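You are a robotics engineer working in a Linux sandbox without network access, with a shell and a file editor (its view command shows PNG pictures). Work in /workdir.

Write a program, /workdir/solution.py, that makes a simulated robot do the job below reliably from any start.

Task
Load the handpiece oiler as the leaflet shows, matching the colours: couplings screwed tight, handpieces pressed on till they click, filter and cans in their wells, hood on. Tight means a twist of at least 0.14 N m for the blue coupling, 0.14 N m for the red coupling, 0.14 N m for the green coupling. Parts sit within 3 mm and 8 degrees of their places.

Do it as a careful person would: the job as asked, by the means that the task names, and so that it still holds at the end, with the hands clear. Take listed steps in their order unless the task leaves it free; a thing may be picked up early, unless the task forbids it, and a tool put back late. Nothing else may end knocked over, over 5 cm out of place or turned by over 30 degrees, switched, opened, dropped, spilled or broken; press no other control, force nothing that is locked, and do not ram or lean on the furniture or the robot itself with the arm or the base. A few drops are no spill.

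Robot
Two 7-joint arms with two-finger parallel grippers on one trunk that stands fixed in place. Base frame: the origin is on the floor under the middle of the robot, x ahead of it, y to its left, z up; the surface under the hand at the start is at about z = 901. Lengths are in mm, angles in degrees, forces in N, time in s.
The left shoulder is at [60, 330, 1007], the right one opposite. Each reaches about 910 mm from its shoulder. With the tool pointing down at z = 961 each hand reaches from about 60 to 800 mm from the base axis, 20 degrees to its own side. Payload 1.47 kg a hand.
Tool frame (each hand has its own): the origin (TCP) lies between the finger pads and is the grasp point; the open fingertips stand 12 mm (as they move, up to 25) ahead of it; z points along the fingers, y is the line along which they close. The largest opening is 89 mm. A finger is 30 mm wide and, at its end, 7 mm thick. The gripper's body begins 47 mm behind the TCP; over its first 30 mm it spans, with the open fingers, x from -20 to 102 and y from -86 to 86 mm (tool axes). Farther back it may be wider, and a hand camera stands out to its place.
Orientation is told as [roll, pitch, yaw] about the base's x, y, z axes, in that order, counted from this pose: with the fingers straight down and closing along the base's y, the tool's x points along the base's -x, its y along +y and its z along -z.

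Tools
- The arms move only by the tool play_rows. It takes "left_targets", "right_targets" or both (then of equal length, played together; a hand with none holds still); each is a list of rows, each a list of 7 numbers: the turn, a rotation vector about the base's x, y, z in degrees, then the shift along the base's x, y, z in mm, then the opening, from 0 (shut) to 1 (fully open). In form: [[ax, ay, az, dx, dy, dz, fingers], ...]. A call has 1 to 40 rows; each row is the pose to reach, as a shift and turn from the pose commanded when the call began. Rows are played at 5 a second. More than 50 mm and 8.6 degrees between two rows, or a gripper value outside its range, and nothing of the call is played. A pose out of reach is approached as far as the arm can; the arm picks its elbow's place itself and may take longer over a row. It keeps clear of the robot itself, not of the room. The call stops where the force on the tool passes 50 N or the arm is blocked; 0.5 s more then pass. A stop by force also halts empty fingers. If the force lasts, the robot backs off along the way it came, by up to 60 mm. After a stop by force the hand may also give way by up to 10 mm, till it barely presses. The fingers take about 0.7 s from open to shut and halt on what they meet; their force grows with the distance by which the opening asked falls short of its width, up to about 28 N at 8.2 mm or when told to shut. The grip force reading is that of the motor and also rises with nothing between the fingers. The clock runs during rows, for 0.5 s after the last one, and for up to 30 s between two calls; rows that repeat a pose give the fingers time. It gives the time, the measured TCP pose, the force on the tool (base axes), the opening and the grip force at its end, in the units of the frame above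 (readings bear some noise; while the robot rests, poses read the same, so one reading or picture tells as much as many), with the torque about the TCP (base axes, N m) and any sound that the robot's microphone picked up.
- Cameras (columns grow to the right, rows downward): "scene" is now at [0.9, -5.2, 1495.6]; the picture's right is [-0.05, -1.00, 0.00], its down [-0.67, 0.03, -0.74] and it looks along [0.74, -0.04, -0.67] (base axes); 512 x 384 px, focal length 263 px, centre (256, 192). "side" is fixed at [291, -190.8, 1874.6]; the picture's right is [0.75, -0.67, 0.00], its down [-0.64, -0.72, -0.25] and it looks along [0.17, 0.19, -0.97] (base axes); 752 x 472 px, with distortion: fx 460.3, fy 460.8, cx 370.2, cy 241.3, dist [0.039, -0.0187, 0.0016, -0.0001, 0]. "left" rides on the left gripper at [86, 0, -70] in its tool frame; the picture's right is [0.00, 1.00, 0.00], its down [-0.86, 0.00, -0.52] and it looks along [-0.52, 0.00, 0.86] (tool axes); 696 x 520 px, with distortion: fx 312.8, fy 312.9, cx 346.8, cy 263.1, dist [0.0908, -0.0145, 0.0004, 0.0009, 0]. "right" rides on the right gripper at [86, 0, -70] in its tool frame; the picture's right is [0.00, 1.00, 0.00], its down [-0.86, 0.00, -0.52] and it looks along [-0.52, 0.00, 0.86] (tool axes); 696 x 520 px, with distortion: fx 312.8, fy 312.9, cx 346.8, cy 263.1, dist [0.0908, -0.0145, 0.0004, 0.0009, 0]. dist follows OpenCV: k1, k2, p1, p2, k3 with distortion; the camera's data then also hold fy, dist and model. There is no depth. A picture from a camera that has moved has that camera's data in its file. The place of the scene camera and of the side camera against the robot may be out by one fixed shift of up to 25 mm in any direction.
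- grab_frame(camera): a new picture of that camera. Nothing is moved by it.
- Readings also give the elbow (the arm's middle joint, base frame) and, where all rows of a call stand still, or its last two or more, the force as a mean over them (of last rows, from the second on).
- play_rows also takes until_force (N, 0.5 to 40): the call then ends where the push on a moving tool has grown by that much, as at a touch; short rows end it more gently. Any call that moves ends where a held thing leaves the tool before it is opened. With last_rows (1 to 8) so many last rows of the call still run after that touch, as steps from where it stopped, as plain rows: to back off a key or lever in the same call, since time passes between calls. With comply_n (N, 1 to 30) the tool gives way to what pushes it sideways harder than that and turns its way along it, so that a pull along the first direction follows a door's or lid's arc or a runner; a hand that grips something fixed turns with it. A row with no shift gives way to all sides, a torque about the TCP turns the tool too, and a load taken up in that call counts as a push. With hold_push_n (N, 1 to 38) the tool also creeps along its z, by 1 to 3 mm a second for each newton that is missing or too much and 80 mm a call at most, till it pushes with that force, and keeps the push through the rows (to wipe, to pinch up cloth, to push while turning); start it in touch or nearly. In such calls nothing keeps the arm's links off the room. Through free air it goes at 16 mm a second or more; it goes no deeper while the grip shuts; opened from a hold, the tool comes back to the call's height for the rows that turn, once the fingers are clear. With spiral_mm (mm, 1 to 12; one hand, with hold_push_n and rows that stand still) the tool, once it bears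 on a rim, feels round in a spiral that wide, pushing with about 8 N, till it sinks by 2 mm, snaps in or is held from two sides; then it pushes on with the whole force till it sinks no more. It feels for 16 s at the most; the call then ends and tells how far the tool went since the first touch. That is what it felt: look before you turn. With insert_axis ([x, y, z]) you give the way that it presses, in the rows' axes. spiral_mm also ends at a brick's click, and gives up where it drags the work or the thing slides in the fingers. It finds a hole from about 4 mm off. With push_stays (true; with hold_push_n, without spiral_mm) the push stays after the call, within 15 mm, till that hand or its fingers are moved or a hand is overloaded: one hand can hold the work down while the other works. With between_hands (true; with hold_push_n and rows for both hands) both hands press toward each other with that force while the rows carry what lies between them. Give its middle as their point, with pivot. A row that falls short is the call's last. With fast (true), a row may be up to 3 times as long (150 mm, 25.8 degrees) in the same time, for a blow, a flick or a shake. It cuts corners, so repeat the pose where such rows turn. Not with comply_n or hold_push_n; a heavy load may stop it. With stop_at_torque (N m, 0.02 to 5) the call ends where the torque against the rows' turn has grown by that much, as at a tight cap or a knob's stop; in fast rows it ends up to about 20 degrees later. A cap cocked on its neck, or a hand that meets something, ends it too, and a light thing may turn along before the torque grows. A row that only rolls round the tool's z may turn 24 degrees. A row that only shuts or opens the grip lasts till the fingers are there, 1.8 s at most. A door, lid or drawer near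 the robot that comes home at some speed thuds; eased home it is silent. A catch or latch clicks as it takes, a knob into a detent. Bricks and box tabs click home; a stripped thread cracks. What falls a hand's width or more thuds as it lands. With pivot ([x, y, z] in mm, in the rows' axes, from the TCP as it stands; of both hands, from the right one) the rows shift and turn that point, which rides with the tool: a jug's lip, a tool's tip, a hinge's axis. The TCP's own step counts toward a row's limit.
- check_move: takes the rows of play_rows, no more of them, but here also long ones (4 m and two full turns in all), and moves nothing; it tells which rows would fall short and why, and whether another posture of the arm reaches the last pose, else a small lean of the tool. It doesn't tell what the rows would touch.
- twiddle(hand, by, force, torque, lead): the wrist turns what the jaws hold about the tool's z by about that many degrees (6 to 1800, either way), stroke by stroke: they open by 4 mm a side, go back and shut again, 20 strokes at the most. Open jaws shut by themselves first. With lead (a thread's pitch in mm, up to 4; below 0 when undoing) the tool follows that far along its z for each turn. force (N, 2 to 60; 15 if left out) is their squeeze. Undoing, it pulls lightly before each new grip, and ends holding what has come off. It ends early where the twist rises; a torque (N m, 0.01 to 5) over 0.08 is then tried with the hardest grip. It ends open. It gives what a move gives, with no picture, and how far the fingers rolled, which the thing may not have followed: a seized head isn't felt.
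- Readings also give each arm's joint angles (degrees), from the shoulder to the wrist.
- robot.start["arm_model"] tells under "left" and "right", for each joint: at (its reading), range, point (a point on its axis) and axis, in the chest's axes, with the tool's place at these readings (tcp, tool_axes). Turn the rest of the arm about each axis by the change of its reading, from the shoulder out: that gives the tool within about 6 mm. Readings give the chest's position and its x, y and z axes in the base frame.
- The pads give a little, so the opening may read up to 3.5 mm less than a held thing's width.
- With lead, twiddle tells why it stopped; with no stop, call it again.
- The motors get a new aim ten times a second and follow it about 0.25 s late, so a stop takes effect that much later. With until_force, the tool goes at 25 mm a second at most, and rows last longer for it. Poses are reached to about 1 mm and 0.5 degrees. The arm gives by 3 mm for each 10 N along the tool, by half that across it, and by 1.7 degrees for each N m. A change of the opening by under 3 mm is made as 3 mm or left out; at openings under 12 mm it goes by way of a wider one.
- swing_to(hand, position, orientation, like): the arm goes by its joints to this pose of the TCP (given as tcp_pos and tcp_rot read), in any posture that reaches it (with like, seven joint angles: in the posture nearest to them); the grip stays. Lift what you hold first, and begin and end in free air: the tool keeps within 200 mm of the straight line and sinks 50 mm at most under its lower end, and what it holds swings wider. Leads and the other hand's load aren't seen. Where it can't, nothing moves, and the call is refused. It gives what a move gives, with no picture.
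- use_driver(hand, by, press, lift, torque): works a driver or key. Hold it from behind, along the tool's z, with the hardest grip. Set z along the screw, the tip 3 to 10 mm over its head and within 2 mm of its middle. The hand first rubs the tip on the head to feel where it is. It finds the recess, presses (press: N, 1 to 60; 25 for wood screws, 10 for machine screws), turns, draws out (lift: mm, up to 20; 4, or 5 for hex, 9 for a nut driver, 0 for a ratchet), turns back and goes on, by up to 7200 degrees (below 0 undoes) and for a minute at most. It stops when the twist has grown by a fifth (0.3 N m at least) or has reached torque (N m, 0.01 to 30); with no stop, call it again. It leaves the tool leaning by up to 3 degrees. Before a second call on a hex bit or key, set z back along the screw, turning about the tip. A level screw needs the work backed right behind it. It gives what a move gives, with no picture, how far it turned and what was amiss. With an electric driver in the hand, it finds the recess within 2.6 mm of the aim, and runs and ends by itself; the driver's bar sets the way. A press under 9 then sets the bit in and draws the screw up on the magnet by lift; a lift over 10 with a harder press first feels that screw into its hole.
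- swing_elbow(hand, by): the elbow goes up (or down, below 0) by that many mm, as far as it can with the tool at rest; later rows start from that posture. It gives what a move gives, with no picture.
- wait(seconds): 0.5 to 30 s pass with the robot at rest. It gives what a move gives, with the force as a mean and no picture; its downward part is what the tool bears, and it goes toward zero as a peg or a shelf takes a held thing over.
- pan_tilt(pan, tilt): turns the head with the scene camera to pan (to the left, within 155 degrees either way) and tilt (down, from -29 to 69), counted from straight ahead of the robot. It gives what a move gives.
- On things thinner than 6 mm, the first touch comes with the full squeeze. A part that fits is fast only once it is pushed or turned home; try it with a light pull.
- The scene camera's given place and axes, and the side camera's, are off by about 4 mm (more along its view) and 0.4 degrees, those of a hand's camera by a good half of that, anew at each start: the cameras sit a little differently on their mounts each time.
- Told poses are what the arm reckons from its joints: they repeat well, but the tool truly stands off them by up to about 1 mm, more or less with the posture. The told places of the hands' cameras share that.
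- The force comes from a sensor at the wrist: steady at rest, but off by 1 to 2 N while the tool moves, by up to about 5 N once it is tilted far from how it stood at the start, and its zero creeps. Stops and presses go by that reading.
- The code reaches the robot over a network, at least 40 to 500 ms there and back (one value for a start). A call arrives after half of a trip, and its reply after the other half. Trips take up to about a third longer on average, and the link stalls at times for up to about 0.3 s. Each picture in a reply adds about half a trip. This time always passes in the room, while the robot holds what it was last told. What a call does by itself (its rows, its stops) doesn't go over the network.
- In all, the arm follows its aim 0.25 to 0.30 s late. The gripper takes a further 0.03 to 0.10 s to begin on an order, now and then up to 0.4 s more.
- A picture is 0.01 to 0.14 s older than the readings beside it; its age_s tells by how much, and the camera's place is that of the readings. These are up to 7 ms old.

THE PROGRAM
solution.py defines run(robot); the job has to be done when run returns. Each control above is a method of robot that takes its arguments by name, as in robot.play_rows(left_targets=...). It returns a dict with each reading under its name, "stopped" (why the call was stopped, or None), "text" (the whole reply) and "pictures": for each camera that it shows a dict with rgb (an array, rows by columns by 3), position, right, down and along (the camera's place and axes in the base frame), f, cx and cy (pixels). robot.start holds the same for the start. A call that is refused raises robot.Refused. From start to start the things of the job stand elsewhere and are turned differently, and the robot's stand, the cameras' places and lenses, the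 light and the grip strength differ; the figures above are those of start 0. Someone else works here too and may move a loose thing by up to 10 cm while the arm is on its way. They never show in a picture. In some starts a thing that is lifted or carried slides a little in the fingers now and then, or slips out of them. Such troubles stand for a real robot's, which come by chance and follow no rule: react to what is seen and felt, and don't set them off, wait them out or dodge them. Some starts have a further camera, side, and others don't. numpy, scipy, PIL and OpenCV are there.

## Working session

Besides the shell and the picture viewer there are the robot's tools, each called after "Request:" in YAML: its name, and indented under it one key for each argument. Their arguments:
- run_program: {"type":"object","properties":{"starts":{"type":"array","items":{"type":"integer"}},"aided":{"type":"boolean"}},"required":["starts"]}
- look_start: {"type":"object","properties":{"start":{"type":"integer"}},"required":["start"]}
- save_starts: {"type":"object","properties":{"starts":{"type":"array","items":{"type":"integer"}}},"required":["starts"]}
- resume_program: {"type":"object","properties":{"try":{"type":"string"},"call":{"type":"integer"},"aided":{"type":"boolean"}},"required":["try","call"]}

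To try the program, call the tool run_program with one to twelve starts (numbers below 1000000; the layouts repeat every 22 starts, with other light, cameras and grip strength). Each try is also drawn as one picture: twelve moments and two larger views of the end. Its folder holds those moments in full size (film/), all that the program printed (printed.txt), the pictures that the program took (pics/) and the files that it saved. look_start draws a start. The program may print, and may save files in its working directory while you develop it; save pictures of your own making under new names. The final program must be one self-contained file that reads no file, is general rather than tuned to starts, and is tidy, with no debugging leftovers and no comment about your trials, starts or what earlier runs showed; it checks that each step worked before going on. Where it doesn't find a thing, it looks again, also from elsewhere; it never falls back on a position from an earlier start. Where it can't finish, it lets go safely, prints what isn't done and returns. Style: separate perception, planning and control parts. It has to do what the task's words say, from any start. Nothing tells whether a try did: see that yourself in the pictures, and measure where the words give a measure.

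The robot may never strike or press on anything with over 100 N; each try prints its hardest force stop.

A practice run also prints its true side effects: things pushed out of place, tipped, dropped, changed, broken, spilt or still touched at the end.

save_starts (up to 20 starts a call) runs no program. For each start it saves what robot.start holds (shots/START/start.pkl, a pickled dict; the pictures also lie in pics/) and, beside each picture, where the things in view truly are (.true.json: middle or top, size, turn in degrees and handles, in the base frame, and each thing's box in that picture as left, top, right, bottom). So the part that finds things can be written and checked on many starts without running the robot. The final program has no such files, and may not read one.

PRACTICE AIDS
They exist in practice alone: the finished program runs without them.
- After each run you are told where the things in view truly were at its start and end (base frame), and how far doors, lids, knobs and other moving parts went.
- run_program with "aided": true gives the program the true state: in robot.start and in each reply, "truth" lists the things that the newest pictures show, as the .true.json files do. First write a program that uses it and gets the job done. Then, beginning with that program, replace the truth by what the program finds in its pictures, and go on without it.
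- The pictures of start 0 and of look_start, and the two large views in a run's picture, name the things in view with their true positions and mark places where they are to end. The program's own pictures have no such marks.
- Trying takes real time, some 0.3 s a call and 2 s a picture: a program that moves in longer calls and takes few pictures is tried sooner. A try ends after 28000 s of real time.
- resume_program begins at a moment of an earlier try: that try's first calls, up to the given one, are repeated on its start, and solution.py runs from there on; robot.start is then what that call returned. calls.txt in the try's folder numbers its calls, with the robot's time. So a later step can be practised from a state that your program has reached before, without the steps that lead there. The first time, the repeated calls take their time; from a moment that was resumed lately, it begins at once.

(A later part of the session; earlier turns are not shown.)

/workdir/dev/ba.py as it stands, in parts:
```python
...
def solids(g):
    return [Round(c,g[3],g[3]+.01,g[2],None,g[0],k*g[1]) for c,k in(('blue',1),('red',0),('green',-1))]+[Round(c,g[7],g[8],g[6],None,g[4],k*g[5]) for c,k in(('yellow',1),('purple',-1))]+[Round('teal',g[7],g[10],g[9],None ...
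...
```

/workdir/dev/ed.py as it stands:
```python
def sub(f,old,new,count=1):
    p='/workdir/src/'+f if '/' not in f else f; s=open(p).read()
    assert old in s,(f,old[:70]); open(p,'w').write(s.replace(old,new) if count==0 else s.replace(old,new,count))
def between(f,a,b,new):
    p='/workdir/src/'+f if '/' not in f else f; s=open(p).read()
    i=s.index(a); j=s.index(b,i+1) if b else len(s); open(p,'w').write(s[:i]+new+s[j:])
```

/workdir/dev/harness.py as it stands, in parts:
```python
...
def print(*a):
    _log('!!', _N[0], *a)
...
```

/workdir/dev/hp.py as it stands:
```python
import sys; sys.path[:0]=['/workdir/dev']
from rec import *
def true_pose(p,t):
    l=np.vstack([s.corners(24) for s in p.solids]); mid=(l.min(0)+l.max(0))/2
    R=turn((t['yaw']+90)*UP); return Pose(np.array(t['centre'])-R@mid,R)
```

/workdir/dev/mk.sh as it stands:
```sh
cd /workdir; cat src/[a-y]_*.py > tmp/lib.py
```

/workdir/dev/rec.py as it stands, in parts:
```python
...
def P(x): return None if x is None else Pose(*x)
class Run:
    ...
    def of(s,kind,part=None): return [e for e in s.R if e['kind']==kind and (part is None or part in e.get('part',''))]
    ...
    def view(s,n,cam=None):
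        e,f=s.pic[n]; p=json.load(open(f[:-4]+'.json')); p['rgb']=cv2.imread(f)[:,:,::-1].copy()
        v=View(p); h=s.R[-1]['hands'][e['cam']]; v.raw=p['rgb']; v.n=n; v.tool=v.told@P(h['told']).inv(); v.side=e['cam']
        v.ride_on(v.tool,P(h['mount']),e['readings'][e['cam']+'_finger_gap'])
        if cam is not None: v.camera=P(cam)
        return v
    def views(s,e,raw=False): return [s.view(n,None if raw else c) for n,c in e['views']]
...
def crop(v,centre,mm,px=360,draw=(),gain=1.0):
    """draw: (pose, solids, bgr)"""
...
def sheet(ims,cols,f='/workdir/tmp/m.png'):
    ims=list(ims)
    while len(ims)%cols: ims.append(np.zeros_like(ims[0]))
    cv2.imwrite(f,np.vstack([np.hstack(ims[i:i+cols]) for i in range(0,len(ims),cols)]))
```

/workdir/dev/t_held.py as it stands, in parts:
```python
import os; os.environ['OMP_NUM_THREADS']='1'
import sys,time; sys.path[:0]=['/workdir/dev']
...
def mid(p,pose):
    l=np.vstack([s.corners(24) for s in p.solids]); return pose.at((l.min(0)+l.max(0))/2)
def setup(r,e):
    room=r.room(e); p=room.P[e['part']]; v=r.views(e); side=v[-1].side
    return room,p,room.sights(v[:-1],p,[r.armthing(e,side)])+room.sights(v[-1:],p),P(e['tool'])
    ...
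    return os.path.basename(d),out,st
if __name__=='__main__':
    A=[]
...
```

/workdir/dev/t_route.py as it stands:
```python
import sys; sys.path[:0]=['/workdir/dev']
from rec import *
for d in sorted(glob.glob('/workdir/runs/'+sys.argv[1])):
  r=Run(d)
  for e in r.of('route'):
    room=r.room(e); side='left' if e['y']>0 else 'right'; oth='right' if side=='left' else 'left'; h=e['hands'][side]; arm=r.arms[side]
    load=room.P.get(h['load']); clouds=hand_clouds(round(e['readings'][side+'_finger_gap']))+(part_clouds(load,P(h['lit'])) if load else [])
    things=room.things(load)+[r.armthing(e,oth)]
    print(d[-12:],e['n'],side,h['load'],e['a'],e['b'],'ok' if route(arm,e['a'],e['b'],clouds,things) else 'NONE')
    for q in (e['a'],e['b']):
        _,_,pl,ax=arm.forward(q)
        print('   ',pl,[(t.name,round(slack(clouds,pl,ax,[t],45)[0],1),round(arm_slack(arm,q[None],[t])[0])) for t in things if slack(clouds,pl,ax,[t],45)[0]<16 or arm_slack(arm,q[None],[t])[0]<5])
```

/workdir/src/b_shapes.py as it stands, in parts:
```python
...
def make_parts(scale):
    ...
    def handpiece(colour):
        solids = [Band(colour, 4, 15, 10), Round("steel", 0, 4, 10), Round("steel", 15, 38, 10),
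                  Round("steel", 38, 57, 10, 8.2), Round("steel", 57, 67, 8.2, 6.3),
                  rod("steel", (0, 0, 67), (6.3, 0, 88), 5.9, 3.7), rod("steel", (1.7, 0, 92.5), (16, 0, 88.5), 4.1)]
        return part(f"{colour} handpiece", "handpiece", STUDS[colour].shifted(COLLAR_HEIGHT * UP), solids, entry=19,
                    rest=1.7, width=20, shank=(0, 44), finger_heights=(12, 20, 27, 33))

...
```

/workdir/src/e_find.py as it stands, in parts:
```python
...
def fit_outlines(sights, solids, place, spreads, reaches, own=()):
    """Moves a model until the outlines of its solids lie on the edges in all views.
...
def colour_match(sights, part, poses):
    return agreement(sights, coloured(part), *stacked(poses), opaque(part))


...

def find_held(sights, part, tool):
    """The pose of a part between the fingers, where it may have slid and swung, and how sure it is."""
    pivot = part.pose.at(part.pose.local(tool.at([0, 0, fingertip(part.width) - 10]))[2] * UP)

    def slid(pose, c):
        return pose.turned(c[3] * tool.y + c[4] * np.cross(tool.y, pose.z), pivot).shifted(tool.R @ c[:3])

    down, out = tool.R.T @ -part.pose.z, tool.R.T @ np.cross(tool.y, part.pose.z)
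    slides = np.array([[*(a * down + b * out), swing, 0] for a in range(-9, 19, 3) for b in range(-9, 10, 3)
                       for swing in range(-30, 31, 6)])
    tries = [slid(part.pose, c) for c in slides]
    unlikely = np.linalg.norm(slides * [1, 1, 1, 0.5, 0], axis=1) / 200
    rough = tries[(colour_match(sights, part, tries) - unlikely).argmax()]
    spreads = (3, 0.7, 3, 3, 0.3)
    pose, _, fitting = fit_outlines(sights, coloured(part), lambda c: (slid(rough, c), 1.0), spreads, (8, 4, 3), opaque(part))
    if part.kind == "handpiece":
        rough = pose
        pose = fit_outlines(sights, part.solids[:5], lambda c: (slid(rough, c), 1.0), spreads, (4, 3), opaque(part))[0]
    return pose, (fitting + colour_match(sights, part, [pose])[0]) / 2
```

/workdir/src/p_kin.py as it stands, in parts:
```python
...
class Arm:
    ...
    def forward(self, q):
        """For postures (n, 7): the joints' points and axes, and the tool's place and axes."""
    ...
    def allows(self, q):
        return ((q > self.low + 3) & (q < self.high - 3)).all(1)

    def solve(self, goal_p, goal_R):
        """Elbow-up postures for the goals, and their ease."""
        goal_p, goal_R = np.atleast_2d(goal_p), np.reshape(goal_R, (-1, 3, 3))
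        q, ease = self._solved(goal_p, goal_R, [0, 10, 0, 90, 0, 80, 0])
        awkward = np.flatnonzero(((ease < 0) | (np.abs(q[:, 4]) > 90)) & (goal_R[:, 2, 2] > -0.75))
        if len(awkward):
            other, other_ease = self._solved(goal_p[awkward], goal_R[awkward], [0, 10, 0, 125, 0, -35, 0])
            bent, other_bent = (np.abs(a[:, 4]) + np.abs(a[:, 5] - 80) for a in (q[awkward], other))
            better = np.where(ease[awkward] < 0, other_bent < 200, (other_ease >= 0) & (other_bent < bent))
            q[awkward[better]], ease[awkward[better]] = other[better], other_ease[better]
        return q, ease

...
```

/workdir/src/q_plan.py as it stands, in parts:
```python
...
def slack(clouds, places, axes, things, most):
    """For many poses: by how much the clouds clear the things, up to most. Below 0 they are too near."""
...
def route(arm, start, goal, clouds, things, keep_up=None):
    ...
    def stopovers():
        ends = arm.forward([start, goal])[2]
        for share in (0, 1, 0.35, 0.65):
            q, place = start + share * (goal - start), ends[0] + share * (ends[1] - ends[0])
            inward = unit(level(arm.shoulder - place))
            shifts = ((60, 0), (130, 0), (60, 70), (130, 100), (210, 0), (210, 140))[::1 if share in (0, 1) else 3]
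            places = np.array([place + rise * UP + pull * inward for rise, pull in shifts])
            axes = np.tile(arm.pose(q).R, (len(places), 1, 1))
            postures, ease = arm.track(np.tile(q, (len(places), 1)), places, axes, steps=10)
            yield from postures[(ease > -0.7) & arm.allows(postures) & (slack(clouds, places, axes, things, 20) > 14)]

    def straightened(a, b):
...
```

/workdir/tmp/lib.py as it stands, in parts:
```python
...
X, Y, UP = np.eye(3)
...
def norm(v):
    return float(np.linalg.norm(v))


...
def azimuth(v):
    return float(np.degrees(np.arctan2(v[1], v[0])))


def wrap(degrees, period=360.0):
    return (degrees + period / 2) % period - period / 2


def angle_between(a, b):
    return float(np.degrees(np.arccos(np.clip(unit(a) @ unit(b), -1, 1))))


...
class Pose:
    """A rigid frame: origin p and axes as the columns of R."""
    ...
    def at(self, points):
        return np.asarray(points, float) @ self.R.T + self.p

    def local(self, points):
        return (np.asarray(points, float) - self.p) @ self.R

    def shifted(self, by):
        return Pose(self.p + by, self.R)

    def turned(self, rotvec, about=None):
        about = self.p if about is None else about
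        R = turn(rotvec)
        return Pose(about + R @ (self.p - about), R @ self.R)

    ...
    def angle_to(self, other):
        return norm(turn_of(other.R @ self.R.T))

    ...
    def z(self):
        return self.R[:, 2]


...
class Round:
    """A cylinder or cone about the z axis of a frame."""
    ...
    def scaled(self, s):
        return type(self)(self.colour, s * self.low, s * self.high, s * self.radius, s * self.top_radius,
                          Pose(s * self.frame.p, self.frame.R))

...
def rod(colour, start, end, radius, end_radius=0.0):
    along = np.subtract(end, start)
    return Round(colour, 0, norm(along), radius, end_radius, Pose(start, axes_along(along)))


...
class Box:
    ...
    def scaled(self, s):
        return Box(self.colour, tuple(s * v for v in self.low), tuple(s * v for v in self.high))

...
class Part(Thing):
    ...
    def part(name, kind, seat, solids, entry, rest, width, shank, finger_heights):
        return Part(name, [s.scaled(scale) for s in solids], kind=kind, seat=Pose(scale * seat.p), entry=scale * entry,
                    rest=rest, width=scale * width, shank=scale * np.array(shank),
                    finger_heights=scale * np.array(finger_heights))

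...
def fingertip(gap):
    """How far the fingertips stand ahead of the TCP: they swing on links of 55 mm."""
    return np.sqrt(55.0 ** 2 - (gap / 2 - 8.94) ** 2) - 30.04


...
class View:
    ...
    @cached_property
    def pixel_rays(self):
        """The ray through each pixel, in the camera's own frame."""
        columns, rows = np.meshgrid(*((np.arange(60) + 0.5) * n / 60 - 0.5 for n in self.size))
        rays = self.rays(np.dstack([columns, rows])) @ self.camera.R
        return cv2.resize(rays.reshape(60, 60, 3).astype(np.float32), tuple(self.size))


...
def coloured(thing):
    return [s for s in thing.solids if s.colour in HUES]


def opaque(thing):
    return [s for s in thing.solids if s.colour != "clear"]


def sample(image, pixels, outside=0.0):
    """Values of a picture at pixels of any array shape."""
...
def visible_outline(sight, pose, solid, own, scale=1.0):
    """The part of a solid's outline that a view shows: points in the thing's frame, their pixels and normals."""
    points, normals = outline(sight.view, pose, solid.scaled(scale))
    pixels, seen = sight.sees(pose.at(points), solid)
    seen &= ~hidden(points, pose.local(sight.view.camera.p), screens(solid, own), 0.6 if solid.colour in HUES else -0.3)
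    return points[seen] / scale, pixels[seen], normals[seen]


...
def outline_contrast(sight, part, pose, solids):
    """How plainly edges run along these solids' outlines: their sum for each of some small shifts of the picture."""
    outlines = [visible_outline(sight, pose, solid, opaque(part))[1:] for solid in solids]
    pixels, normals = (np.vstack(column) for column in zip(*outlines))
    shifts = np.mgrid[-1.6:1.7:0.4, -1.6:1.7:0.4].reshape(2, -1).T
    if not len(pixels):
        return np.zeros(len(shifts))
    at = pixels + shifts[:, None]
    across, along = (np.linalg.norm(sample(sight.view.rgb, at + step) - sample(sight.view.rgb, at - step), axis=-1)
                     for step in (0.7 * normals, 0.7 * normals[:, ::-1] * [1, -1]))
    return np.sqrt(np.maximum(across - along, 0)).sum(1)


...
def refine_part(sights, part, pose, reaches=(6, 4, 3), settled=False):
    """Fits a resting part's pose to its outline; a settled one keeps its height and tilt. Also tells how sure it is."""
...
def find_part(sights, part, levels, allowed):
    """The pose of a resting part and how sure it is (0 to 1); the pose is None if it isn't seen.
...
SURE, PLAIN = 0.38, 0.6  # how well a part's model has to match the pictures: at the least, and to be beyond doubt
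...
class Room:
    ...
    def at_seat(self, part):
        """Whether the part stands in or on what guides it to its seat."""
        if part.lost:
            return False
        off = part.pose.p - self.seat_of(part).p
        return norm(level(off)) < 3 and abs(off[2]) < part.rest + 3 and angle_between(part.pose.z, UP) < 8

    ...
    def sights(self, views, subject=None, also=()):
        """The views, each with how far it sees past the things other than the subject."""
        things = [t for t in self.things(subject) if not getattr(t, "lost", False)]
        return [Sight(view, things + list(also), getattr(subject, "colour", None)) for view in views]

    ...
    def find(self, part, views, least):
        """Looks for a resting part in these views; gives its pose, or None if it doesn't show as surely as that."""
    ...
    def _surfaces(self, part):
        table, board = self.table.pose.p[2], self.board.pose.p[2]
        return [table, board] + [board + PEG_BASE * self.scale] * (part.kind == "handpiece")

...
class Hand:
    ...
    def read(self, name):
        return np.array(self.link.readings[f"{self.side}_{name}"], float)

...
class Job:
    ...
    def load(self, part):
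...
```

```bash
cd /workdir && cat > /tmp/e.py <<'E'
import sys; sys.path[:0]=['/workdir/dev']
from ed import *
between('e_find.py','def find_held(',None,'''def find_held(sights, part, tool):
    """The pose of a part between the fingers and how sure it is. It may have slid; a swing has to show plainly."""
    pivot = part.pose.at(part.pose.local(tool.at([0, 0, fingertip(part.width) - 10]))[2] * UP)
    down, out = tool.R.T @ -part.pose.z, tool.R.T @ np.cross(tool.y, part.pose.z)

    def slid(pose, c):
        return pose.turned(c[3] * tool.y, pivot).shifted(tool.R @ c[:3])

    def fit(swings, may_swing):
        slides = np.array([[*(a * down + b * out), swing] for a in range(-9, 25, 3) for b in range(-9, 10, 3)
                           for swing in swings])
        tries = [slid(part.pose, c) for c in slides]
        unlikely = np.linalg.norm(slides * [1, 1, 1, 0.5], axis=1) / 200
        rough = tries[(colour_match(sights, part, tries) - unlikely).argmax()]
        pose, _, fitting = fit_outlines(sights, coloured(part), lambda c: (slid(rough, c), 1.0), (3, 0.7, 3, may_swing),
                                        (8, 4, 3), opaque(part))
        return pose, (fitting + colour_match(sights, part, [pose])[0]) / 2

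    straight, swung = fit([0], MS), fit(range(-36, 37, 6), 3)
    DBG.append((straight, swung))
    return swung if swung[1] > straight[1] + MG else straight


''')
sub('q_plan.py','''            yield from postures[(ease > -0.7) & arm.allows(postures) & (slack(clouds, places, axes, things, 20) > 14)]
''','''            postures = np.vstack([postures[ease > -0.7], arm.raised(q, 5), arm.raised(q, 11)])
            yield from postures[arm.allows(postures) & (slack(clouds, *arm.forward(postures)[2:], things, 20) > 14)]
''')
sub('p_kin.py','''    def solve(self''','''    def raised(self, q, degrees):
        """The posture with the whole arm swung upward at the shoulder."""
        points, axes, tool, _ = self.forward(q)
        return q + degrees * np.sign(np.cross(axes[0, 1], tool[0] - points[0, 1])[2]) * np.eye(7)[1]

    def solve(self''')
E
python3 /tmp/e.py; sh dev/mk.sh; python3 dev/t_route.py '01[2-5]*' | grep -v "^  "
cat > /tmp/a.py <<'E'
import sys; sys.path[:0]=['/workdir/dev']
from t_held import *
def one(d):
    r=Run(d); out=[]
    for e in r.of('held'):
        room,p,S,tool=setup(r,e); t=e['truth'][p.name]
        o=e['truth']['handpiece oiler']; off=room.oiler.pose.p-[*o['centre'][:2],o['foot_top_z'][0]]
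        c=t['centre']+off; p0=p.pose; row=[]
        for sw in (0,18*(-1)**e['n']):
            pivot = p0.at(p0.local(tool.at([0, 0, fingertip(p.width) - 10]))[2] * UP)
            p.pose=p0.turned(sw*tool.y,pivot)
            lib.DBG=[]; lib.MS=.3; lib.MG=.08; find_held(S,p,tool); a,b=lib.DBG[0]
            row+=[norm((mid(p,a[0])-c)[:2]),norm((mid(p,b[0])-c)[:2]),angle_between(a[0].z,UP),angle_between(b[0].z,UP),100*a[1],100*(b[1]-a[1])]
        out.append((p.kind,d[-11:],e['n'],t['tilt'],np.array(row)))
    return out
with Pool(2) as pool: A=sum(pool.map(one,[d for a in ('015*','014*') for d in sorted(glob.glob('/workdir/runs/'+a))]),[])
pickle.dump(A,open('/tmp/A.pkl','wb'))
for k in('coupling','handpiece','filter','can','hood'):
    B=[a for a in A if a[0]==k]; M=np.array([a[4] for a in B]); T=np.array([a[3] for a in B])
    print(k,'xy',np.sqrt((M[:,:2]**2).mean(0)),'tilterr',np.sqrt(((M[:,2:4]-T[:,None])**2).mean(0)),'gain small',np.percentile(M[T<4,5],[50,90,100]),'gain perturbed',np.percentile(M[:,11],[0,10,25,50,90]),'pert tilt err',np.sqrt(((M[:,9]-T)**2).mean()).round(1),'pert straight xy',np.percentile(M[:,6],[50,100]))
    for a in B:
        if a[3]>4 or a[4][5]>5: print('  ',*a[1:4],a[4][:6])
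E
python3 /tmp/a.py
```

```text
s/012_start0 77 left None [ 62.4  13.7   1.1 110.5 -83.   66.   36.9] [-38.9 -35.5  -0.  112.3   0.7  93.2  -3.8] ok
s/012_start0 77 left None [ 62.4  13.7   1.1 110.5 -83.   66.   36.9] [-38.9 -35.5  -0.  112.3   0.7  93.2  -3.8] ok
s/012_start0 77 left None [ 62.4  13.7   1.1 110.5 -83.   66.   36.9] [-38.9 -35.5  -0.  112.3   0.7  93.2  -3.8] ok
s/012_start0 77 left None [ 62.4  13.7   1.1 110.5 -83.   66.   36.9] [-38.9 -35.5  -0.  112.3   0.7  93.2  -3.8] ok
s/012_start2 160 right None [ 9.7 13.7  0.1 99.9 40.  98.7 49.1] [ 92.7  -1.3  -0.  120.3 -47.   88.6  51.8] NONE
s/012_start2 186 right None [ 7.8 27.   1.  76.1 51.8 75.1 85.1] [ 69.9  52.4  -0.   70.7 -84.1  97.8 123.5] NONE
s/012_start2 213 right None [ 7.5 26.6  1.4 76.7 51.6 74.5 84.8] [ 69.9  52.4  -0.   70.7 -84.1  97.8 123.5] NONE
s/012_start3 115 left cleaner can [ -8.1   7.7  -0.4 109.    1.6  48.2 -95.8] [ 51.9 -11.5   0.  126.3   0.   65.2 104.8] ok
s/012_start5 91 right None [-11.7  47.8   1.6  55.7  65.  104.  -26.6] [  -6.1  -20.4    0.   159.7  121.1   65.  -146.1] NONE
/014_start13 308 left None [ 16.9  24.    0.1  68.5  14.3  83.2 105.9] [ 49.8  -2.3  -0.  123.8 -83.7  29.8 101.9] NONE
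s/015_start0 660 right cleaner can [45.1 14.9  0.4 87.8 -0.2 77.2  0.6] [ 18.7  32.7   0.   54.4  -0.   93.  158.3] ok
s/015_start0 751 right oil can [36.5 36.   2.7 57.5 -3.1 76.6  9. ] [28.3 35.4  0.  52.4 -0.5 82.2  3.1] ok
s/015_start0 797 right oil can [ 41.3 -25.8   1.2 133.6   1.1  62.3  -3.1] [28.3 35.4  0.  52.4 -0.5 82.2  3.1] ok
s/015_start0 842 right oil can [ 41.9 -25.3   0.7 133.3   0.8  62.   -2.6] [28.3 35.4  0.  52.5 -0.5 82.2  3. ] ok
/015_start16 361 left None [ 1.2  4.   5.2 94.8 14.9 79.9 93.9] [ 51.1 -29.8   0.  147.  -73.8  44.6  99.6] NONE
/015_start16 774 right None [  -2.3   25.    -1.2   86.3   61.2   82.5 -110.3] [  50.1  -28.3    0.   130.   -20.6   54.9 -136.5] NONE
coupling xy [1.1 1.2] tilterr [3.8 3.3] gain small [-0.   6.8 21.6] gain perturbed [-1.9  0.3  4.4  9.1 20.8] pert tilt err 9.1 pert straight xy [2.7 5.5]
   /015_start0 233 1 [ 1.2  1.2  0.3  0.5 73.2 16.8]
   /015_start1 53 1 [ 0.7  1.1  0.2  6.  75.9 11.1]
   /015_start1 113 5 [ 1.2  0.4  0.3  5.2 84.7 -2.2]
   /015_start1 230 6 [ 0.5  0.4  0.3  0.3 85.3 -0.8]
   /015_start1 302 6 [ 1.2  0.7  0.3  7.7 85.5  0.9]
   015_start12 53 5 [ 0.5  0.6  0.3  5.9 81.9  5.6]
   015_start12 72 6 [ 1.6  1.5  0.2  0.7 81.5 -0.8]
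   015_start12 255 8 [ 2.2  2.8  0.3  3.1 83.5 -3.3]
   015_start16 166 11 [ 2.6  1.3  0.2  6.8 60.9  0.1]
   /015_start6 70 7 [ 0.3  0.5  0.1  2.2 81.1 -1.6]
   /015_start6 250 9 [ 1.2  1.1  0.2  0.7 88.7  0. ]
   /015_start9 253 10 [ 1.7  0.5  0.1 11.1 71.7 10.3]
   /014_start0 88 5 [ 1.1  1.8  0.1  4.3 89.7 -2.3]
   014_start13 197 0 [ 1.8  2.1  0.4  2.6 62.  16.1]
   014_start13 206 11 [ 1.9  1.4  0.1  5.8 64.6  5.7]
   014_start13 215 2 [ 2.5  2.6  0.2  5.4 62.9 21.6]
   014_start13 224 4 [ 2.3  2.   0.3  3.6 69.3  6.9]
handpiece xy [1.4 1.9] tilterr [1.9 2.2] gain small [0.  0.8 3.3] gain perturbed [-2.7  8.4 13.  20.2 28.2] pert tilt err 3.6 pert straight xy [11.3 15. ]
   /015_start9 354 9 [ 5.1  2.1  0.3  6.  65.6  5.8]
filter xy [1.  0.8] tilterr [0.5 4.2] gain small [0.2 0.8 1.3] gain perturbed [21.6 23.  26.7 34.9 37. ] pert tilt err 4.3 pert straight xy [4.7 5.9]
can xy [0.7 0.7] tilterr [0.5 0.6] gain small [0.  0.5 0.6] gain perturbed [34.6 38.8 44.3 45.3 52.9] pert tilt err 0.6 pert straight xy [ 8.8 17.8]
hood xy [2.7 3.1] tilterr [1.5 1.8] gain small [ 1.2  5.4 10.7] gain perturbed [ 0.1  1.4 11.1 13.8 21.4] pert tilt err 11.0 pert straight xy [21.4 24.3]
   /015_start9 771 0 [ 1.1  4.7  0.1  4.1 83.2 10.7]
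   /015_start9 780 4 [ 4.7  1.4  0.2  4.7 76.9 16.8]
```

```bash
cd /workdir && cat > /tmp/e.py <<'E'
import sys; sys.path[:0]=['/workdir/dev']
from ed import *
between('e_find.py','    straight, swung = fit([0], MS)',None,'''    straight, swung = fit([0], 0.3), fit(range(-36, 37, 6), 3)
    tilt_shows = len(coloured(part)) > 1 or swung[0].angle_to(part.pose) > 9
    return swung if tilt_shows and swung[1] > straight[1] + 0.07 else straight


''')
E
python3 /tmp/e.py; sh dev/mk.sh; cat dev/t_seat.py
cat > dev/t_yaw.py <<'E'
import os; os.environ['OMP_NUM_THREADS']='1'
import sys; sys.path[:0]=['/workdir/dev']
from rec import *
from hp import true_pose
from multiprocessing import Pool
def cases(d):
    r=Run(d)
    for e in r.of('find','handpiece'):
        room=r.room(e); p=room.P[e['part']]
        if len(e['views'])>4 or p.lost or p.pose.z[2]<.9: continue
        t=e['truth'][p.name]
        if t['n']<e['views'][0][0]: continue
        yield r,e,room,p,t,room.at_seat(p)
def one(d):
    out=[]
    for r,e,room,p,t,seated in cases(d):
        V=r.views(e); pose=room.find(p,V,SURE)
        out.append((d[-11:],e['n'],seated,len(V),t['tilt'],round(wrap(azimuth(pose.x)-t['yaw']-90)) if pose else 99))
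    return out
if __name__=='__main__':
    with Pool(2) as pool: A=sum(pool.map(one,[d for a in sys.argv[1:] for d in sorted(glob.glob('/workdir/runs/'+a))]),[])
    for s in (0,1):
        B=[a for a in A if a[2]==s]; print(s,len(B),'rms',np.sqrt(np.mean([a[5]**2 for a in B])).round(1),[a[5] for a in B]); print([a for a in B if abs(a[5])>4])
E
time python3 dev/t_yaw.py '015*' '014*'
```

```text
import sys,time; sys.path[:0]=['/workdir/dev']
from rec import *
for d in [d for a in sys.argv[1:] for d in sorted(glob.glob('/workdir/runs/'+a))]:
    r=Run(d); out=[]
    for e in r.of('find'):
        room=r.room(e); p=room.P[e['part']]
        if not room.at_seat(p): continue
        v=r.views(e); t=time.time(); S=room.sights(v,p); t=time.time()-t
        pose,s=find_seated(S,p,Pose(room.seat_of(p).p,p.pose.R)); out.append('%s%d %s %.2f %s (%.1f)'%(p.name[0],e['n'],p.kind[:4],s,pose.p-room.seat_of(p).p,e['truth'][p.name]['foot_top_z'][0]-room.seat_of(p).p[2]))
    print(os.path.basename(d),'%.2fs'%t,'; '.join(out))
0 32 rms 55.2 [0, 1, -1, 0, 1, -3, 3, 3, 0, 2, 2, 2, 2, 3, 0, -3, 4, 2, -1, 1, 0, 3, -19, 9, 99, -7, -57, 128, 127, -8, 176, 143]
[('014_start13', 430, False, 2, 0, -19), ('/014_start5', 277, False, 2, 0, 9), ('/014_start5', 557, False, 2, 0, 99), ('/014_start8', 263, False, 2, 0, -7), ('/014_start8', 470, False, 2, 0, -57), ('/014_start8', 621, False, 2, 0, 128), ('/014_start8', 773, False, 2, 0, 127), ('/014_start9', 338, False, 2, 0, -8), ('/014_start9', 435, False, 2, 0, 176), ('/014_start9', 476, False, 2, 0, 143)]
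1 48 rms 4.8 [-5, 5, 3, 6, -1, 7, 6, 1, 3, 9, 3, 9, 0, 3, -2, -7, -2, -2, 2, 6, 5, -1, 5, 5, 3, 5, 5, -2, 3, 2, -6, 1, 2, -5, -4, -5, -11, 2, 0, 3, -1, -1, 2, 2, -10, 0, 3, 12]
[('/015_start0', 354, True, 4, 0, -5), ('/015_start0', 376, True, 4, 0, 5), ('/015_start0', 464, True, 4, 0, 6), ('/015_start0', 508, True, 4, 0, 7), ('/015_start0', 530, True, 4, 0, 6), ('/015_start1', 497, True, 4, 0, 9), ('/015_start1', 590, True, 4, 0, 9), ('015_start12', 496, True, 4, 0, -7), ('015_start16', 481, True, 4, 0, 6), ('015_start16', 503, True, 4, 0, 5), ('015_start18', 411, True, 4, 0, 5), ('015_start18', 451, True, 4, 0, 5), ('015_start18', 529, True, 4, 0, 5), ('015_start20', 384, True, 4, 0, 5), ('015_start20', 520, True, 4, 0, -6), ('015_start20', 632, True, 4, 0, -5), ('015_start20', 710, True, 4, 0, -5), ('015_start20', 749, True, 4, 0, -11), ('014_start13', 422, True, 2, 0, -10), ('/014_start8', 330, True, 2, 0, 12)]
real	0m24.996s
user	0m45.250s
sys	0m0.537s
```

```bash
cd /workdir && cat > /tmp/a.py <<'E'
import sys; sys.path[:0]=['/workdir/dev']
from t_yaw import *
ims=[]
for run,n in (('015_start1',497),('015_start20',749),('015_start0',508)):
    r=Run(run); e=r.at(n,'find'); room=r.room(e); p=room.P[e['part']]; V=r.views(e); pose=room.find(p,V,SURE)
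    tp=Pose(pose.p,true_pose(p,e['truth'][p.name]).R)
    for v in V: ims.append(crop(v,pose.at([3,0,80]),32,300,[(tp,p.solids[4:],(0,255,0))]))
    print([(round(angle_between(v.camera.p-pose.at([0,0,90]),UP)),round(wrap(azimuth(v.camera.p-pose.p)-azimuth(tp.x))),round(norm(v.camera.p-pose.at([0,0,90])))) for v in V])
sheet(ims,4)
E
python3 /tmp/a.py
```

```text
[(60, -42, 197), (53, -132, 189), (33, -151, 212), (23, 30, 218)]
[(59, -79, 198), (73, -139, 204), (32, -158, 220), (21, 22, 227)]
[(61, -39, 198), (60, -129, 194), (34, -147, 211), (23, 18, 217)]
```

View /workdir/tmp/m.png

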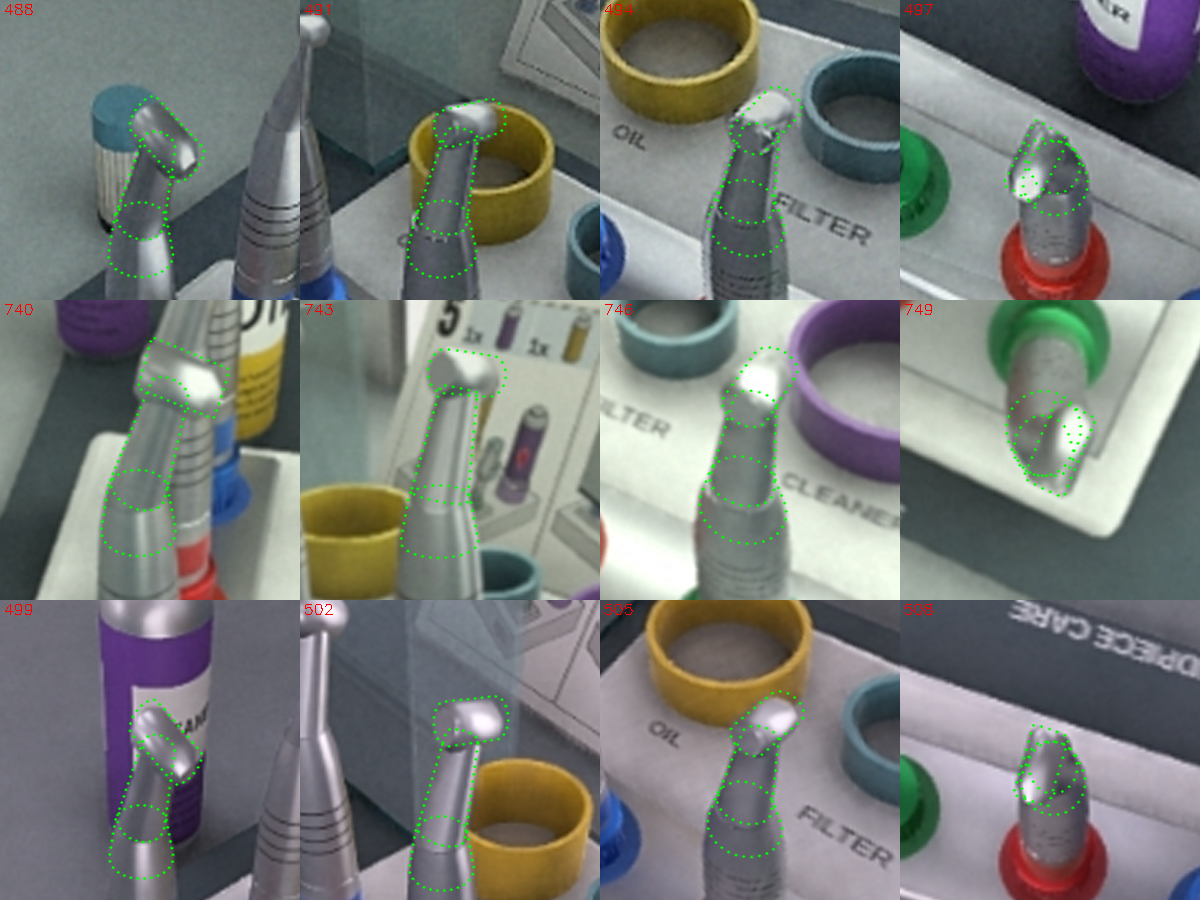

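```bash
cd /workdir && cat > /tmp/a.py <<'E'
import sys; sys.path[:0]=['/workdir/dev']
from t_yaw import *
G=np.mgrid[-2.4:2.5:0.4, -2.4:2.5:0.4].reshape(2,-1).T
def oc(sight,part,pose,solids,f):
    outlines = [visible_outline(sight, pose, solid, opaque(part))[1:] for solid in solids]
    pixels, normals = (np.vstack(column) for column in zip(*outlines))
    if not len(pixels): return np.zeros((2,len(G)))
    at = pixels + G[:, None]
    across, along = (np.linalg.norm(sample(sight.view.rgb, at + step) - sample(sight.view.rgb, at - step), axis=-1) for step in (0.7 * normals, 0.7 * normals[:, ::-1] * [1, -1]))
    d=np.maximum(across - along, 0)
    return np.array([np.sqrt(d).sum(1),(d/(across+along+3)).sum(1)])
def one(d):
    out=[]
    for r,e,room,p,t,seated in cases(d):
        V=r.views(e)
        if len(V)<4: continue
        pose=room.find(p,V,SURE); S=room.sights(V,p); tp=Pose(pose.p,true_pose(p,t).R)
        B=np.array([[oc(s,p,tp,[so],0) for so in p.solids[2:5]] for s in S])
        H=np.array([[[oc(s,p,tp.turned(a*UP),[so],0) for so in p.solids[5:]] for s in S] for a in range(-24,25,2)])
        geo=[(angle_between(v.camera.p-pose.at([0,0,90]),UP),wrap(azimuth(v.camera.p-pose.p)-azimuth(tp.x))) for v in V]
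        out.append((d[-11:],e['n'],seated,B,H,geo))
    return out
with Pool(2) as pool: A=sum(pool.map(one,sorted(glob.glob('/workdir/runs/015*'))),[])
pickle.dump(A,open('/tmp/Y.pkl','wb'))
E
time python3 /tmp/a.py
cat > /tmp/b.py <<'E'
import pickle,numpy as np
from scipy import ndimage
A=pickle.load(open('/tmp/Y.pkl','rb')); G=np.mgrid[-2.4:2.5:0.4, -2.4:2.5:0.4].reshape(2,-1).T; ang=np.arange(-24,25,2)
for f in (0,1):
 for lim in (1.7,2.5):
  for wb in ((1,1,1),(0,1,1),(0,0,1),(0,0,0)):
   row=[]
   for wh in ((1,1),(0.3,1)):
    for sm in (0.01,2):
     E=[]
     for d,n,seated,B,H,geo in A:
        ok=np.abs(G).max(1)<lim
        c=(np.einsum('vsg,s->vg',B[:,:,f],wb)+np.einsum('avsg,s->avg',H[:,:,:,f],wh))[:,:,ok].max(2).sum(1)
        E.append((seated,ang[ndimage.gaussian_filter1d(c,sm,mode='nearest').argmax()]))
     E=np.array(E); row.append(' '.join('%.1f/%d'%(np.sqrt((E[E[:,0]==s,1]**2).mean()),np.abs(E[E[:,0]==s,1]).max()) for s in(0,1)))
   print(f,lim,wb,' | '.join(row))
E
python3 /tmp/b.py
```

```text
0 1.7 (1, 1, 1) 1.8/4 4.5/12 | 1.6/4 3.1/8 | 2.4/6 4.4/12 | 1.8/4 2.9/8
0 1.7 (0, 1, 1) 2.8/10 4.9/12 | 1.6/4 3.2/8 | 2.8/6 3.9/12 | 1.5/4 3.0/8
0 1.7 (0, 0, 1) 2.7/8 4.4/8 | 2.0/4 3.4/8 | 2.4/4 4.5/10 | 1.8/4 3.5/8
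0 1.7 (0, 0, 0) 3.0/8 4.7/12 | 2.5/6 3.6/10 | 3.1/6 5.0/12 | 2.2/6 3.5/8
0 2.5 (1, 1, 1) 2.1/4 4.8/12 | 1.4/4 3.5/8 | 2.5/6 5.0/12 | 1.5/4 3.3/8
0 2.5 (0, 1, 1) 2.1/6 4.7/12 | 1.7/4 3.6/8 | 3.1/6 4.7/12 | 1.7/4 3.4/8
0 2.5 (0, 0, 1) 3.0/8 4.8/10 | 2.1/6 3.6/8 | 2.5/6 4.7/10 | 1.9/4 3.7/8
0 2.5 (0, 0, 0) 2.9/8 4.5/10 | 2.6/6 3.4/8 | 3.7/8 5.3/12 | 2.2/6 3.3/8
1 1.7 (1, 1, 1) 2.7/6 4.0/10 | 2.0/4 2.8/8 | 2.5/4 4.3/10 | 2.0/4 2.8/8
1 1.7 (0, 1, 1) 2.6/6 3.5/8 | 1.9/4 2.5/6 | 2.5/4 3.5/8 | 1.9/4 2.5/6
1 1.7 (0, 0, 1) 2.8/6 3.8/10 | 2.6/6 2.7/6 | 2.9/6 4.3/12 | 2.2/4 2.9/8
1 1.7 (0, 0, 0) 3.9/8 4.3/12 | 2.5/6 3.1/10 | 3.1/8 4.6/12 | 2.4/6 3.3/8
1 2.5 (1, 1, 1) 2.4/4 4.0/10 | 2.0/4 3.0/8 | 2.4/4 4.5/10 | 1.8/4 2.8/8
1 2.5 (0, 1, 1) 3.1/6 3.9/8 | 1.9/4 2.5/6 | 2.4/6 3.9/10 | 2.0/4 2.5/6
1 2.5 (0, 0, 1) 3.7/10 3.4/8 | 2.8/6 2.5/6 | 3.1/8 3.8/10 | 2.3/6 2.4/6
1 2.5 (0, 0, 0) 4.5/10 3.3/8 | 3.0/8 2.5/6 | 3.7/8 4.0/10 | 2.7/6 2.9/6
real	0m28.789s
user	0m54.129s
sys	0m0.565s
```

```bash
cd /workdir && cat > /tmp/c.py <<'E'
import sys; sys.path[:0]=['/workdir/dev']
from t_yaw import *
src=open('/tmp/a.py').read(); exec(src[src.index('G=np'):src.index('def one')].replace('-2.4:2.5','-1.6:1.7'))
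C=[]
for d in sorted(glob.glob('/workdir/runs/015*')):
    for r,e,room,p,t,seated in list(cases(d))[::2]:
        V=r.views(e)
        if len(V)<4: continue
        pose=room.find(p,V,SURE); S=room.sights(V,p); tp=Pose(pose.p,true_pose(p,t).R)
        for s in S:
            s.view._shares={}; s.view.hsv=s.view.grey=s.view.raw=s.view.open=None; s.view.__dict__.pop('pixel_rays',None)
            C.append((s,p,tp,room.scale,oc(s,p,tp,p.solids[2:4],0)[1]))
print(len(C))
def solids(x): return [Round("steel", 57, x[0], 8.2, x[1]), rod("steel", (x[11], 0, x[0]), (x[2], 0, 88), x[3], x[4]), rod("steel", (x[5], 0, x[6]), (x[7], 0, x[8]), x[9], x[10])]
def score(x):
    T=0
    for s,p,tp,sc,b in C:
        p.solids[4:]=[k.scaled(sc) for k in solids(x)]
        n=sum(len(visible_outline(s,tp,k,p.solids)[0]) for k in p.solids[4:])
        T+=(0.5*b+oc(s,p,tp,p.solids[4:],0)[1]).max()-0.3*n
    return T/len(C)
x=np.array([67,6.3,6.3,5.9,3.7,1.7,92.5,16,88.5,4.1,4.1,0]); best=score(x); print(best)
for st in (0.6,0.4,0.25):
    for i in range(1,len(x)):
        for sg in (1,-1):
            moved=False
            while True:
                y=x.copy(); y[i]+=sg*st; v=score(y)
                if v<=best: break
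                x,best,moved=y,v,True
            if moved: break
    print(st,best,x.round(2).tolist(),flush=True)
E
time timeout 570 python3 /tmp/c.py
```

```text
140
15.920039
0.6 16.359869 [67.0, 6.3, 6.9, 5.9, 3.7, 1.7, 93.1, 14.2, 88.5, 4.1, 4.1, 0.0]
0.4 16.502577 [67.0, 6.7, 7.3, 5.9, 4.1, 1.7, 93.1, 14.6, 88.5, 4.1, 3.7, 0.0]
0.25 16.737434 [67.0, 6.7, 7.05, 5.65, 4.1, 1.7, 93.1, 14.85, 89.0, 4.1, 3.7, 0.0]
real	0m57.987s
user	0m56.674s
sys	0m1.434s
```

```bash
cd /workdir && cat > /tmp/e.py <<'E'
import sys; sys.path[:0]=['/workdir/dev']
from ed import *
sub('b_shapes.py','''Round("steel", 57, 67, 8.2, 6.3),
                  rod("steel", (0, 0, 67), (6.3, 0, 88), 5.9, 3.7), rod("steel", (1.7, 0, 92.5), (16, 0, 88.5), 4.1)]''','''Round("steel", 57, 67, 8.2, 6.6),
                  rod("steel", (0, 0, 67), (7, 0, 88), 5.7, 4.1), rod("steel", (1.7, 0, 93), (15, 0, 89), 4.1, 3.7)]''')
E
python3 /tmp/e.py; sh dev/mk.sh; sed -i 's/(d\/(across+along+3)).sum(1)\])/(d\/(across+along+3)-0.3).sum(1)])/' /tmp/a.py; python3 /tmp/a.py; python3 /tmp/b.py
```

```text
0 1.7 (1, 1, 1) 2.0/4 2.2/4 | 1.5/4 1.5/4 | 1.7/4 2.4/6 | 1.3/2 1.6/4
0 1.7 (0, 1, 1) 2.0/6 2.2/6 | 1.4/4 1.5/4 | 1.9/4 2.2/6 | 1.4/2 1.6/4
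0 1.7 (0, 0, 1) 2.1/6 2.4/6 | 2.0/4 1.6/6 | 2.0/4 2.8/6 | 1.7/4 1.9/6
0 1.7 (0, 0, 0) 2.4/6 2.9/6 | 2.3/4 1.8/4 | 2.5/6 3.0/6 | 1.7/4 2.2/6
0 2.5 (1, 1, 1) 1.9/4 2.4/6 | 1.6/4 1.4/4 | 1.7/4 2.6/4 | 1.4/2 1.8/4
0 2.5 (0, 1, 1) 2.1/6 2.4/6 | 1.6/4 1.7/6 | 2.0/6 2.6/6 | 1.6/4 1.9/6
0 2.5 (0, 0, 1) 2.1/6 2.7/6 | 1.7/4 1.7/6 | 2.3/6 2.8/6 | 1.7/4 2.0/6
0 2.5 (0, 0, 0) 2.4/6 2.6/6 | 2.2/4 2.1/4 | 2.5/6 2.7/6 | 1.8/4 2.4/6
1 1.7 (1, 1, 1) 2.2/4 2.6/6 | 1.8/4 1.4/4 | 2.7/8 2.5/6 | 1.8/4 1.7/4
1 1.7 (0, 1, 1) 3.1/8 2.4/6 | 1.7/4 1.4/4 | 2.3/6 2.3/6 | 1.7/4 1.5/4
1 1.7 (0, 0, 1) 3.5/8 2.5/6 | 2.3/6 1.1/2 | 3.0/8 2.6/6 | 2.3/6 1.6/4
1 1.7 (0, 0, 0) 3.6/8 2.6/6 | 2.4/6 1.3/4 | 3.3/8 2.6/6 | 2.6/8 2.0/4
1 2.5 (1, 1, 1) 2.4/4 2.7/6 | 1.9/4 1.4/4 | 2.7/8 2.5/6 | 1.7/4 1.9/4
1 2.5 (0, 1, 1) 2.2/6 2.6/6 | 2.0/4 1.5/6 | 2.4/6 2.5/6 | 1.9/4 1.9/6
1 2.5 (0, 0, 1) 2.6/6 2.7/6 | 2.2/4 1.5/4 | 2.7/6 3.1/6 | 1.9/4 1.6/4
1 2.5 (0, 0, 0) 4.1/12 2.6/8 | 2.9/8 1.5/4 | 3.4/8 3.0/6 | 2.8/8 2.0/6
```

```bash
cd /workdir && awk '{ if ($1+0>0) n=$1+0; if (n>=354 && n<=377) print }' runs/015_start0/log.txt | grep -v "swing\|PIC\|anchor" | cut -c1-175; awk '{ if ($1+0>0) n=$1+0; if (n>=700 && n<=722) print }' runs/015_start16/log.txt | grep -v "swing\|PIC\|anchor" | cut -c1-175 | tail -5;  grep "hood" runs/015_start16/log.txt | cut -c1-175
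```

```text
    find_seated sure 0.50 (0.4s)
    find blue handpiece foot [572.7  -9.5 965.2] tilt 0.0 az 163 yaw -9.4 seatoff [ 0.  -0.1  0.3] | TRUE(354) err [-0.1 -1.  -0.9] tilt 0 yaw -4 (0.4s)
355 886 r play_ [0. 0. 0.]  at [649.8, -102.9, 1150.7] [-0.2, 30.0, -89.9] F [-1.1, 0.0, -0.8] [0.06, -0.15, -0.07] gap 30.7  
359 896 r play_ [ -0.6  -0.5 -89.3] {'until_force': 4.0} at [572.1, -10.1, 1021.6] [-0.2, 0.2, -150.1] F [-1.1, 0.0, -0.7] [0.01, -0.18, 0.01] gap 30.7  
360 898 r play_ [0. 0. 0.]  at [572.1, -9.9, 1021.4] [0.2, -0.1, -150.1] F [-1.1, 0.2, -0.5] [0.02, -0.19, 0.01] gap 18.1  
361 899 r play_ [0. 0. 0.]  at [572.2, -9.9, 1021.4] [0.2, -0.1, -145.6] F [-1.3, 0.0, -0.9] [0.02, -0.23, -0.24] gap 18.1  
362 900 r play_ [0. 0. 0.]  at [572.2, -9.9, 1021.4] [0.2, -0.1, -145.1] F [-1.4, -0.1, -0.9] [0.02, -0.22, 0.0] gap 31.1  
363 902 r play_ [ 0.   0.  89.7]  at [572.0, -10.0, 1110.5] [0.2, -0.1, -145.1] F [-1.5, 0.0, -1.0] [0.01, -0.25, 0.0] gap 31.1  
365 907 r play_ [0. 0. 0.]  at [532.4, 64.9, 1083.1] [0.0, -0.2, -60.0] F [-1.2, 0.2, -0.7] [-0.02, -0.21, 0.01] gap 88.8  
    find_seated sure 0.49 (0.4s)
    find blue handpiece foot [572.6  -9.5 965.3] tilt 0.0 az -170 yaw 4.4 seatoff [-0.  -0.1  0.3] | TRUE(376) err [-0.1 -0.2 -0.9] tilt 0 yaw -1 (0.4s)
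377 924 r play_ [0. 0. 0.]  at [650.2, -103.4, 1149.7] [-0.1, 30.0, -90.2] F [-1.0, -0.1, -0.8] [0.07, -0.15, -0.06] gap 30.7  
    load DONE oil can (10.0s)
====== 711 splash hood
    find splash hood foot [606.2  24.9 918.9] tilt 0.0 az 0 yaw 91.3 | TRUE(717) err [ -63.8 -202.1    3.5] tilt 0 yaw 3 (0.2s)
    next_move NONE (0.5s)
!! 717 Trouble: there is no way to get hold of the splash hood.
    find splash hood foot [669.3 225.8 915.1] tilt 0.0 az 0 yaw 3.1 | TRUE(27) err [-0.7 -1.2 -0.3] tilt 0 yaw 3 (0.8s)
====== 711 splash hood
    find splash hood foot [606.2  24.9 918.9] tilt 0.0 az 0 yaw 91.3 | TRUE(717) err [ -63.8 -202.1    3.5] tilt 0 yaw 3 (0.2s)
!! 717 Trouble: there is no way to get hold of the splash hood.
    find splash hood foot [669.1 225.8 915.1] tilt 0.0 az 0 yaw 3.4 | TRUE(742) err [-0.9 -1.2 -0.3] tilt 0 yaw 3 (0.6s)
    find splash hood foot [669.4 227.  915.1] tilt 0.0 az 0 yaw 2.9 | TRUE(749) err [-0.6 -0.  -0.3] tilt 0 yaw 3 (0.3s)
    next_move splash hood: l lean 29 cam 2 open 64 -> l lean 29 cam 3 open 64 seat True merit 2.0 (0.4s)
    find_held splash hood sure 0.90 slid [ 7.4 -0.5  3. ] 2.7 foot [567.    8.7 974.4] tilt 2.8 az -180 yaw 3.5 seatoff [ 8.   0.1 20.2] | TRUE(770) err [4.3 1.7 0.8] tilt 0 y
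    find_held splash hood sure 0.83 slid [-1.  -0.3 -2.4] 1.1 foot [557.9   7.3 975.3] tilt 0.9 az 9 yaw 3.5 seatoff [-1.2 -0.7 21.2] | TRUE(780) err [3.1 1.5 1.8] tilt 2 yaw 
    find splash hood foot [558.9   7.7 954.1] tilt 0.2 az -99 yaw 1.9 seatoff [-0.2 -0.3  0. ] | TRUE(793) err [-0.2  0.5 -0.3] tilt 0 yaw 3 (0.1s)
    load DONE splash hood (12.9s)
```

```bash
cd /workdir && cat > /tmp/a.py <<'E'
import sys; sys.path[:0]=['/workdir/dev']
from rec import *
for run in ('015_start0','015_start16','015_start1','015_start20'):
  r=Run(run)
  for c in('blue','red','green'):
    last=None; o=[]
    for e in r.of('find',c+' handpiece'):
        a,b=e['truth'][c+' coupling'],e['truth'][c+' handpiece']; x=(a['yaw'],b['yaw'])
        if x!=last and e['n']>100: o.append((e['n'],*x))
        last=x
    print(run,c,o)
print({k:v for k,v in a.items()})
r=Run('015_start16'); e=r.at(717,'find'); room=r.room(e); p=room.P['splash hood']; V=r.views(e)
print(refine_part(room.sights(V,p),p,p.pose)[1], find_part(room.sights(V,p),p,room._surfaces(p),partial(room.may_rest_at,p))[1])
sheet([v.raw[:,:,::-1] for v in V],2)
E
python3 /tmp/a.py; grep -h "play_ \[0. 0. 0.\].*gap 1[789]" runs/015_start{0,16,1,20}/log.txt | awk '{print $1,$(NF-4),$(NF-3),$(NF-2)}' | tr '\n' ';'
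```

```text
015_start0 blue [(301, -28.0, -120.0), (354, -28.0, -94.0), (376, -25.0, -91.0), (398, -28.0, -95.0)]
015_start0 red [(410, -45.0, -95.0), (464, -45.0, -91.0), (486, -53.0, -99.0), (508, -49.0, -95.0), (530, -53.0, -99.0)]
015_start0 green [(542, -33.0, -70.0), (595, -33.0, -93.0)]
015_start16 blue [(347, 174.0, -112.0), (408, 174.0, -86.0)]
015_start16 red [(424, 162.0, -87.0), (481, 162.0, -89.0), (503, 158.0, -92.0)]
015_start16 green [(519, 127.0, -62.0), (576, 127.0, -88.0)]
015_start1 blue [(370, 177.0, -113.0), (430, 177.0, -87.0)]
015_start1 red [(446, -91.0, -88.0), (497, -91.0, -92.0)]
015_start1 green [(509, -83.0, -62.0), (568, -83.0, -84.0)]
015_start20 blue [(314, -10.0, -110.0), (384, -10.0, -85.0), (406, -14.0, -88.0), (428, -10.0, -84.0), (450, -13.0, -87.0)]
015_start20 red [(464, -39.0, -85.0), (520, -39.0, -94.0), (542, -23.0, -78.0), (564, -31.0, -85.0)]
015_start20 green [(580, 0.0, -60.0), (632, 0.0, -85.0)]
{'name': 'green coupling', 'centre': [582.0, -4.0, 970.0], 'size': [27.0, 27.0, 37.0], 'yaw': 0.0, 'tilt': 0, 'foot_top_z': [952.0, 988.0], 'n': 749}
0.805696459975578 0.9058355437665783
307 [0.05, -0.15, 0.01];360 [0.02, -0.19, 0.01];361 [0.02, -0.23, -0.24];382 [-0.01, -0.21, 0.0];383 [0.07, -0.18, 0.26];416 [0.06, -0.17, 0.01];470 [0.0, -0.24, 0.01];471 [-0.01, -0.18, 0.29];492 [0.02, -0.17, 0.01];493 [-0.08, -0.2, -0.2];514 [0.03, -0.16, 0.02];515 [0.05, -0.2, 0.27];548 [0.04, -0.17, 0.02];487 [-0.13, 0.29, 0.07];488 [-0.06, 0.36, 0.23];525 [-0.16, 0.0, 0.0];376 [-0.05, 0.1, -0.03];452 [0.0, 0.2, -0.02];515 [-0.01, 0.08, -0.04];574 [-0.03, 0.11, -0.04];575 [-0.02, 0.09, 0.23];596 [-0.05, 0.11, -0.04];597 [-0.04, 0.12, 0.23];
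```

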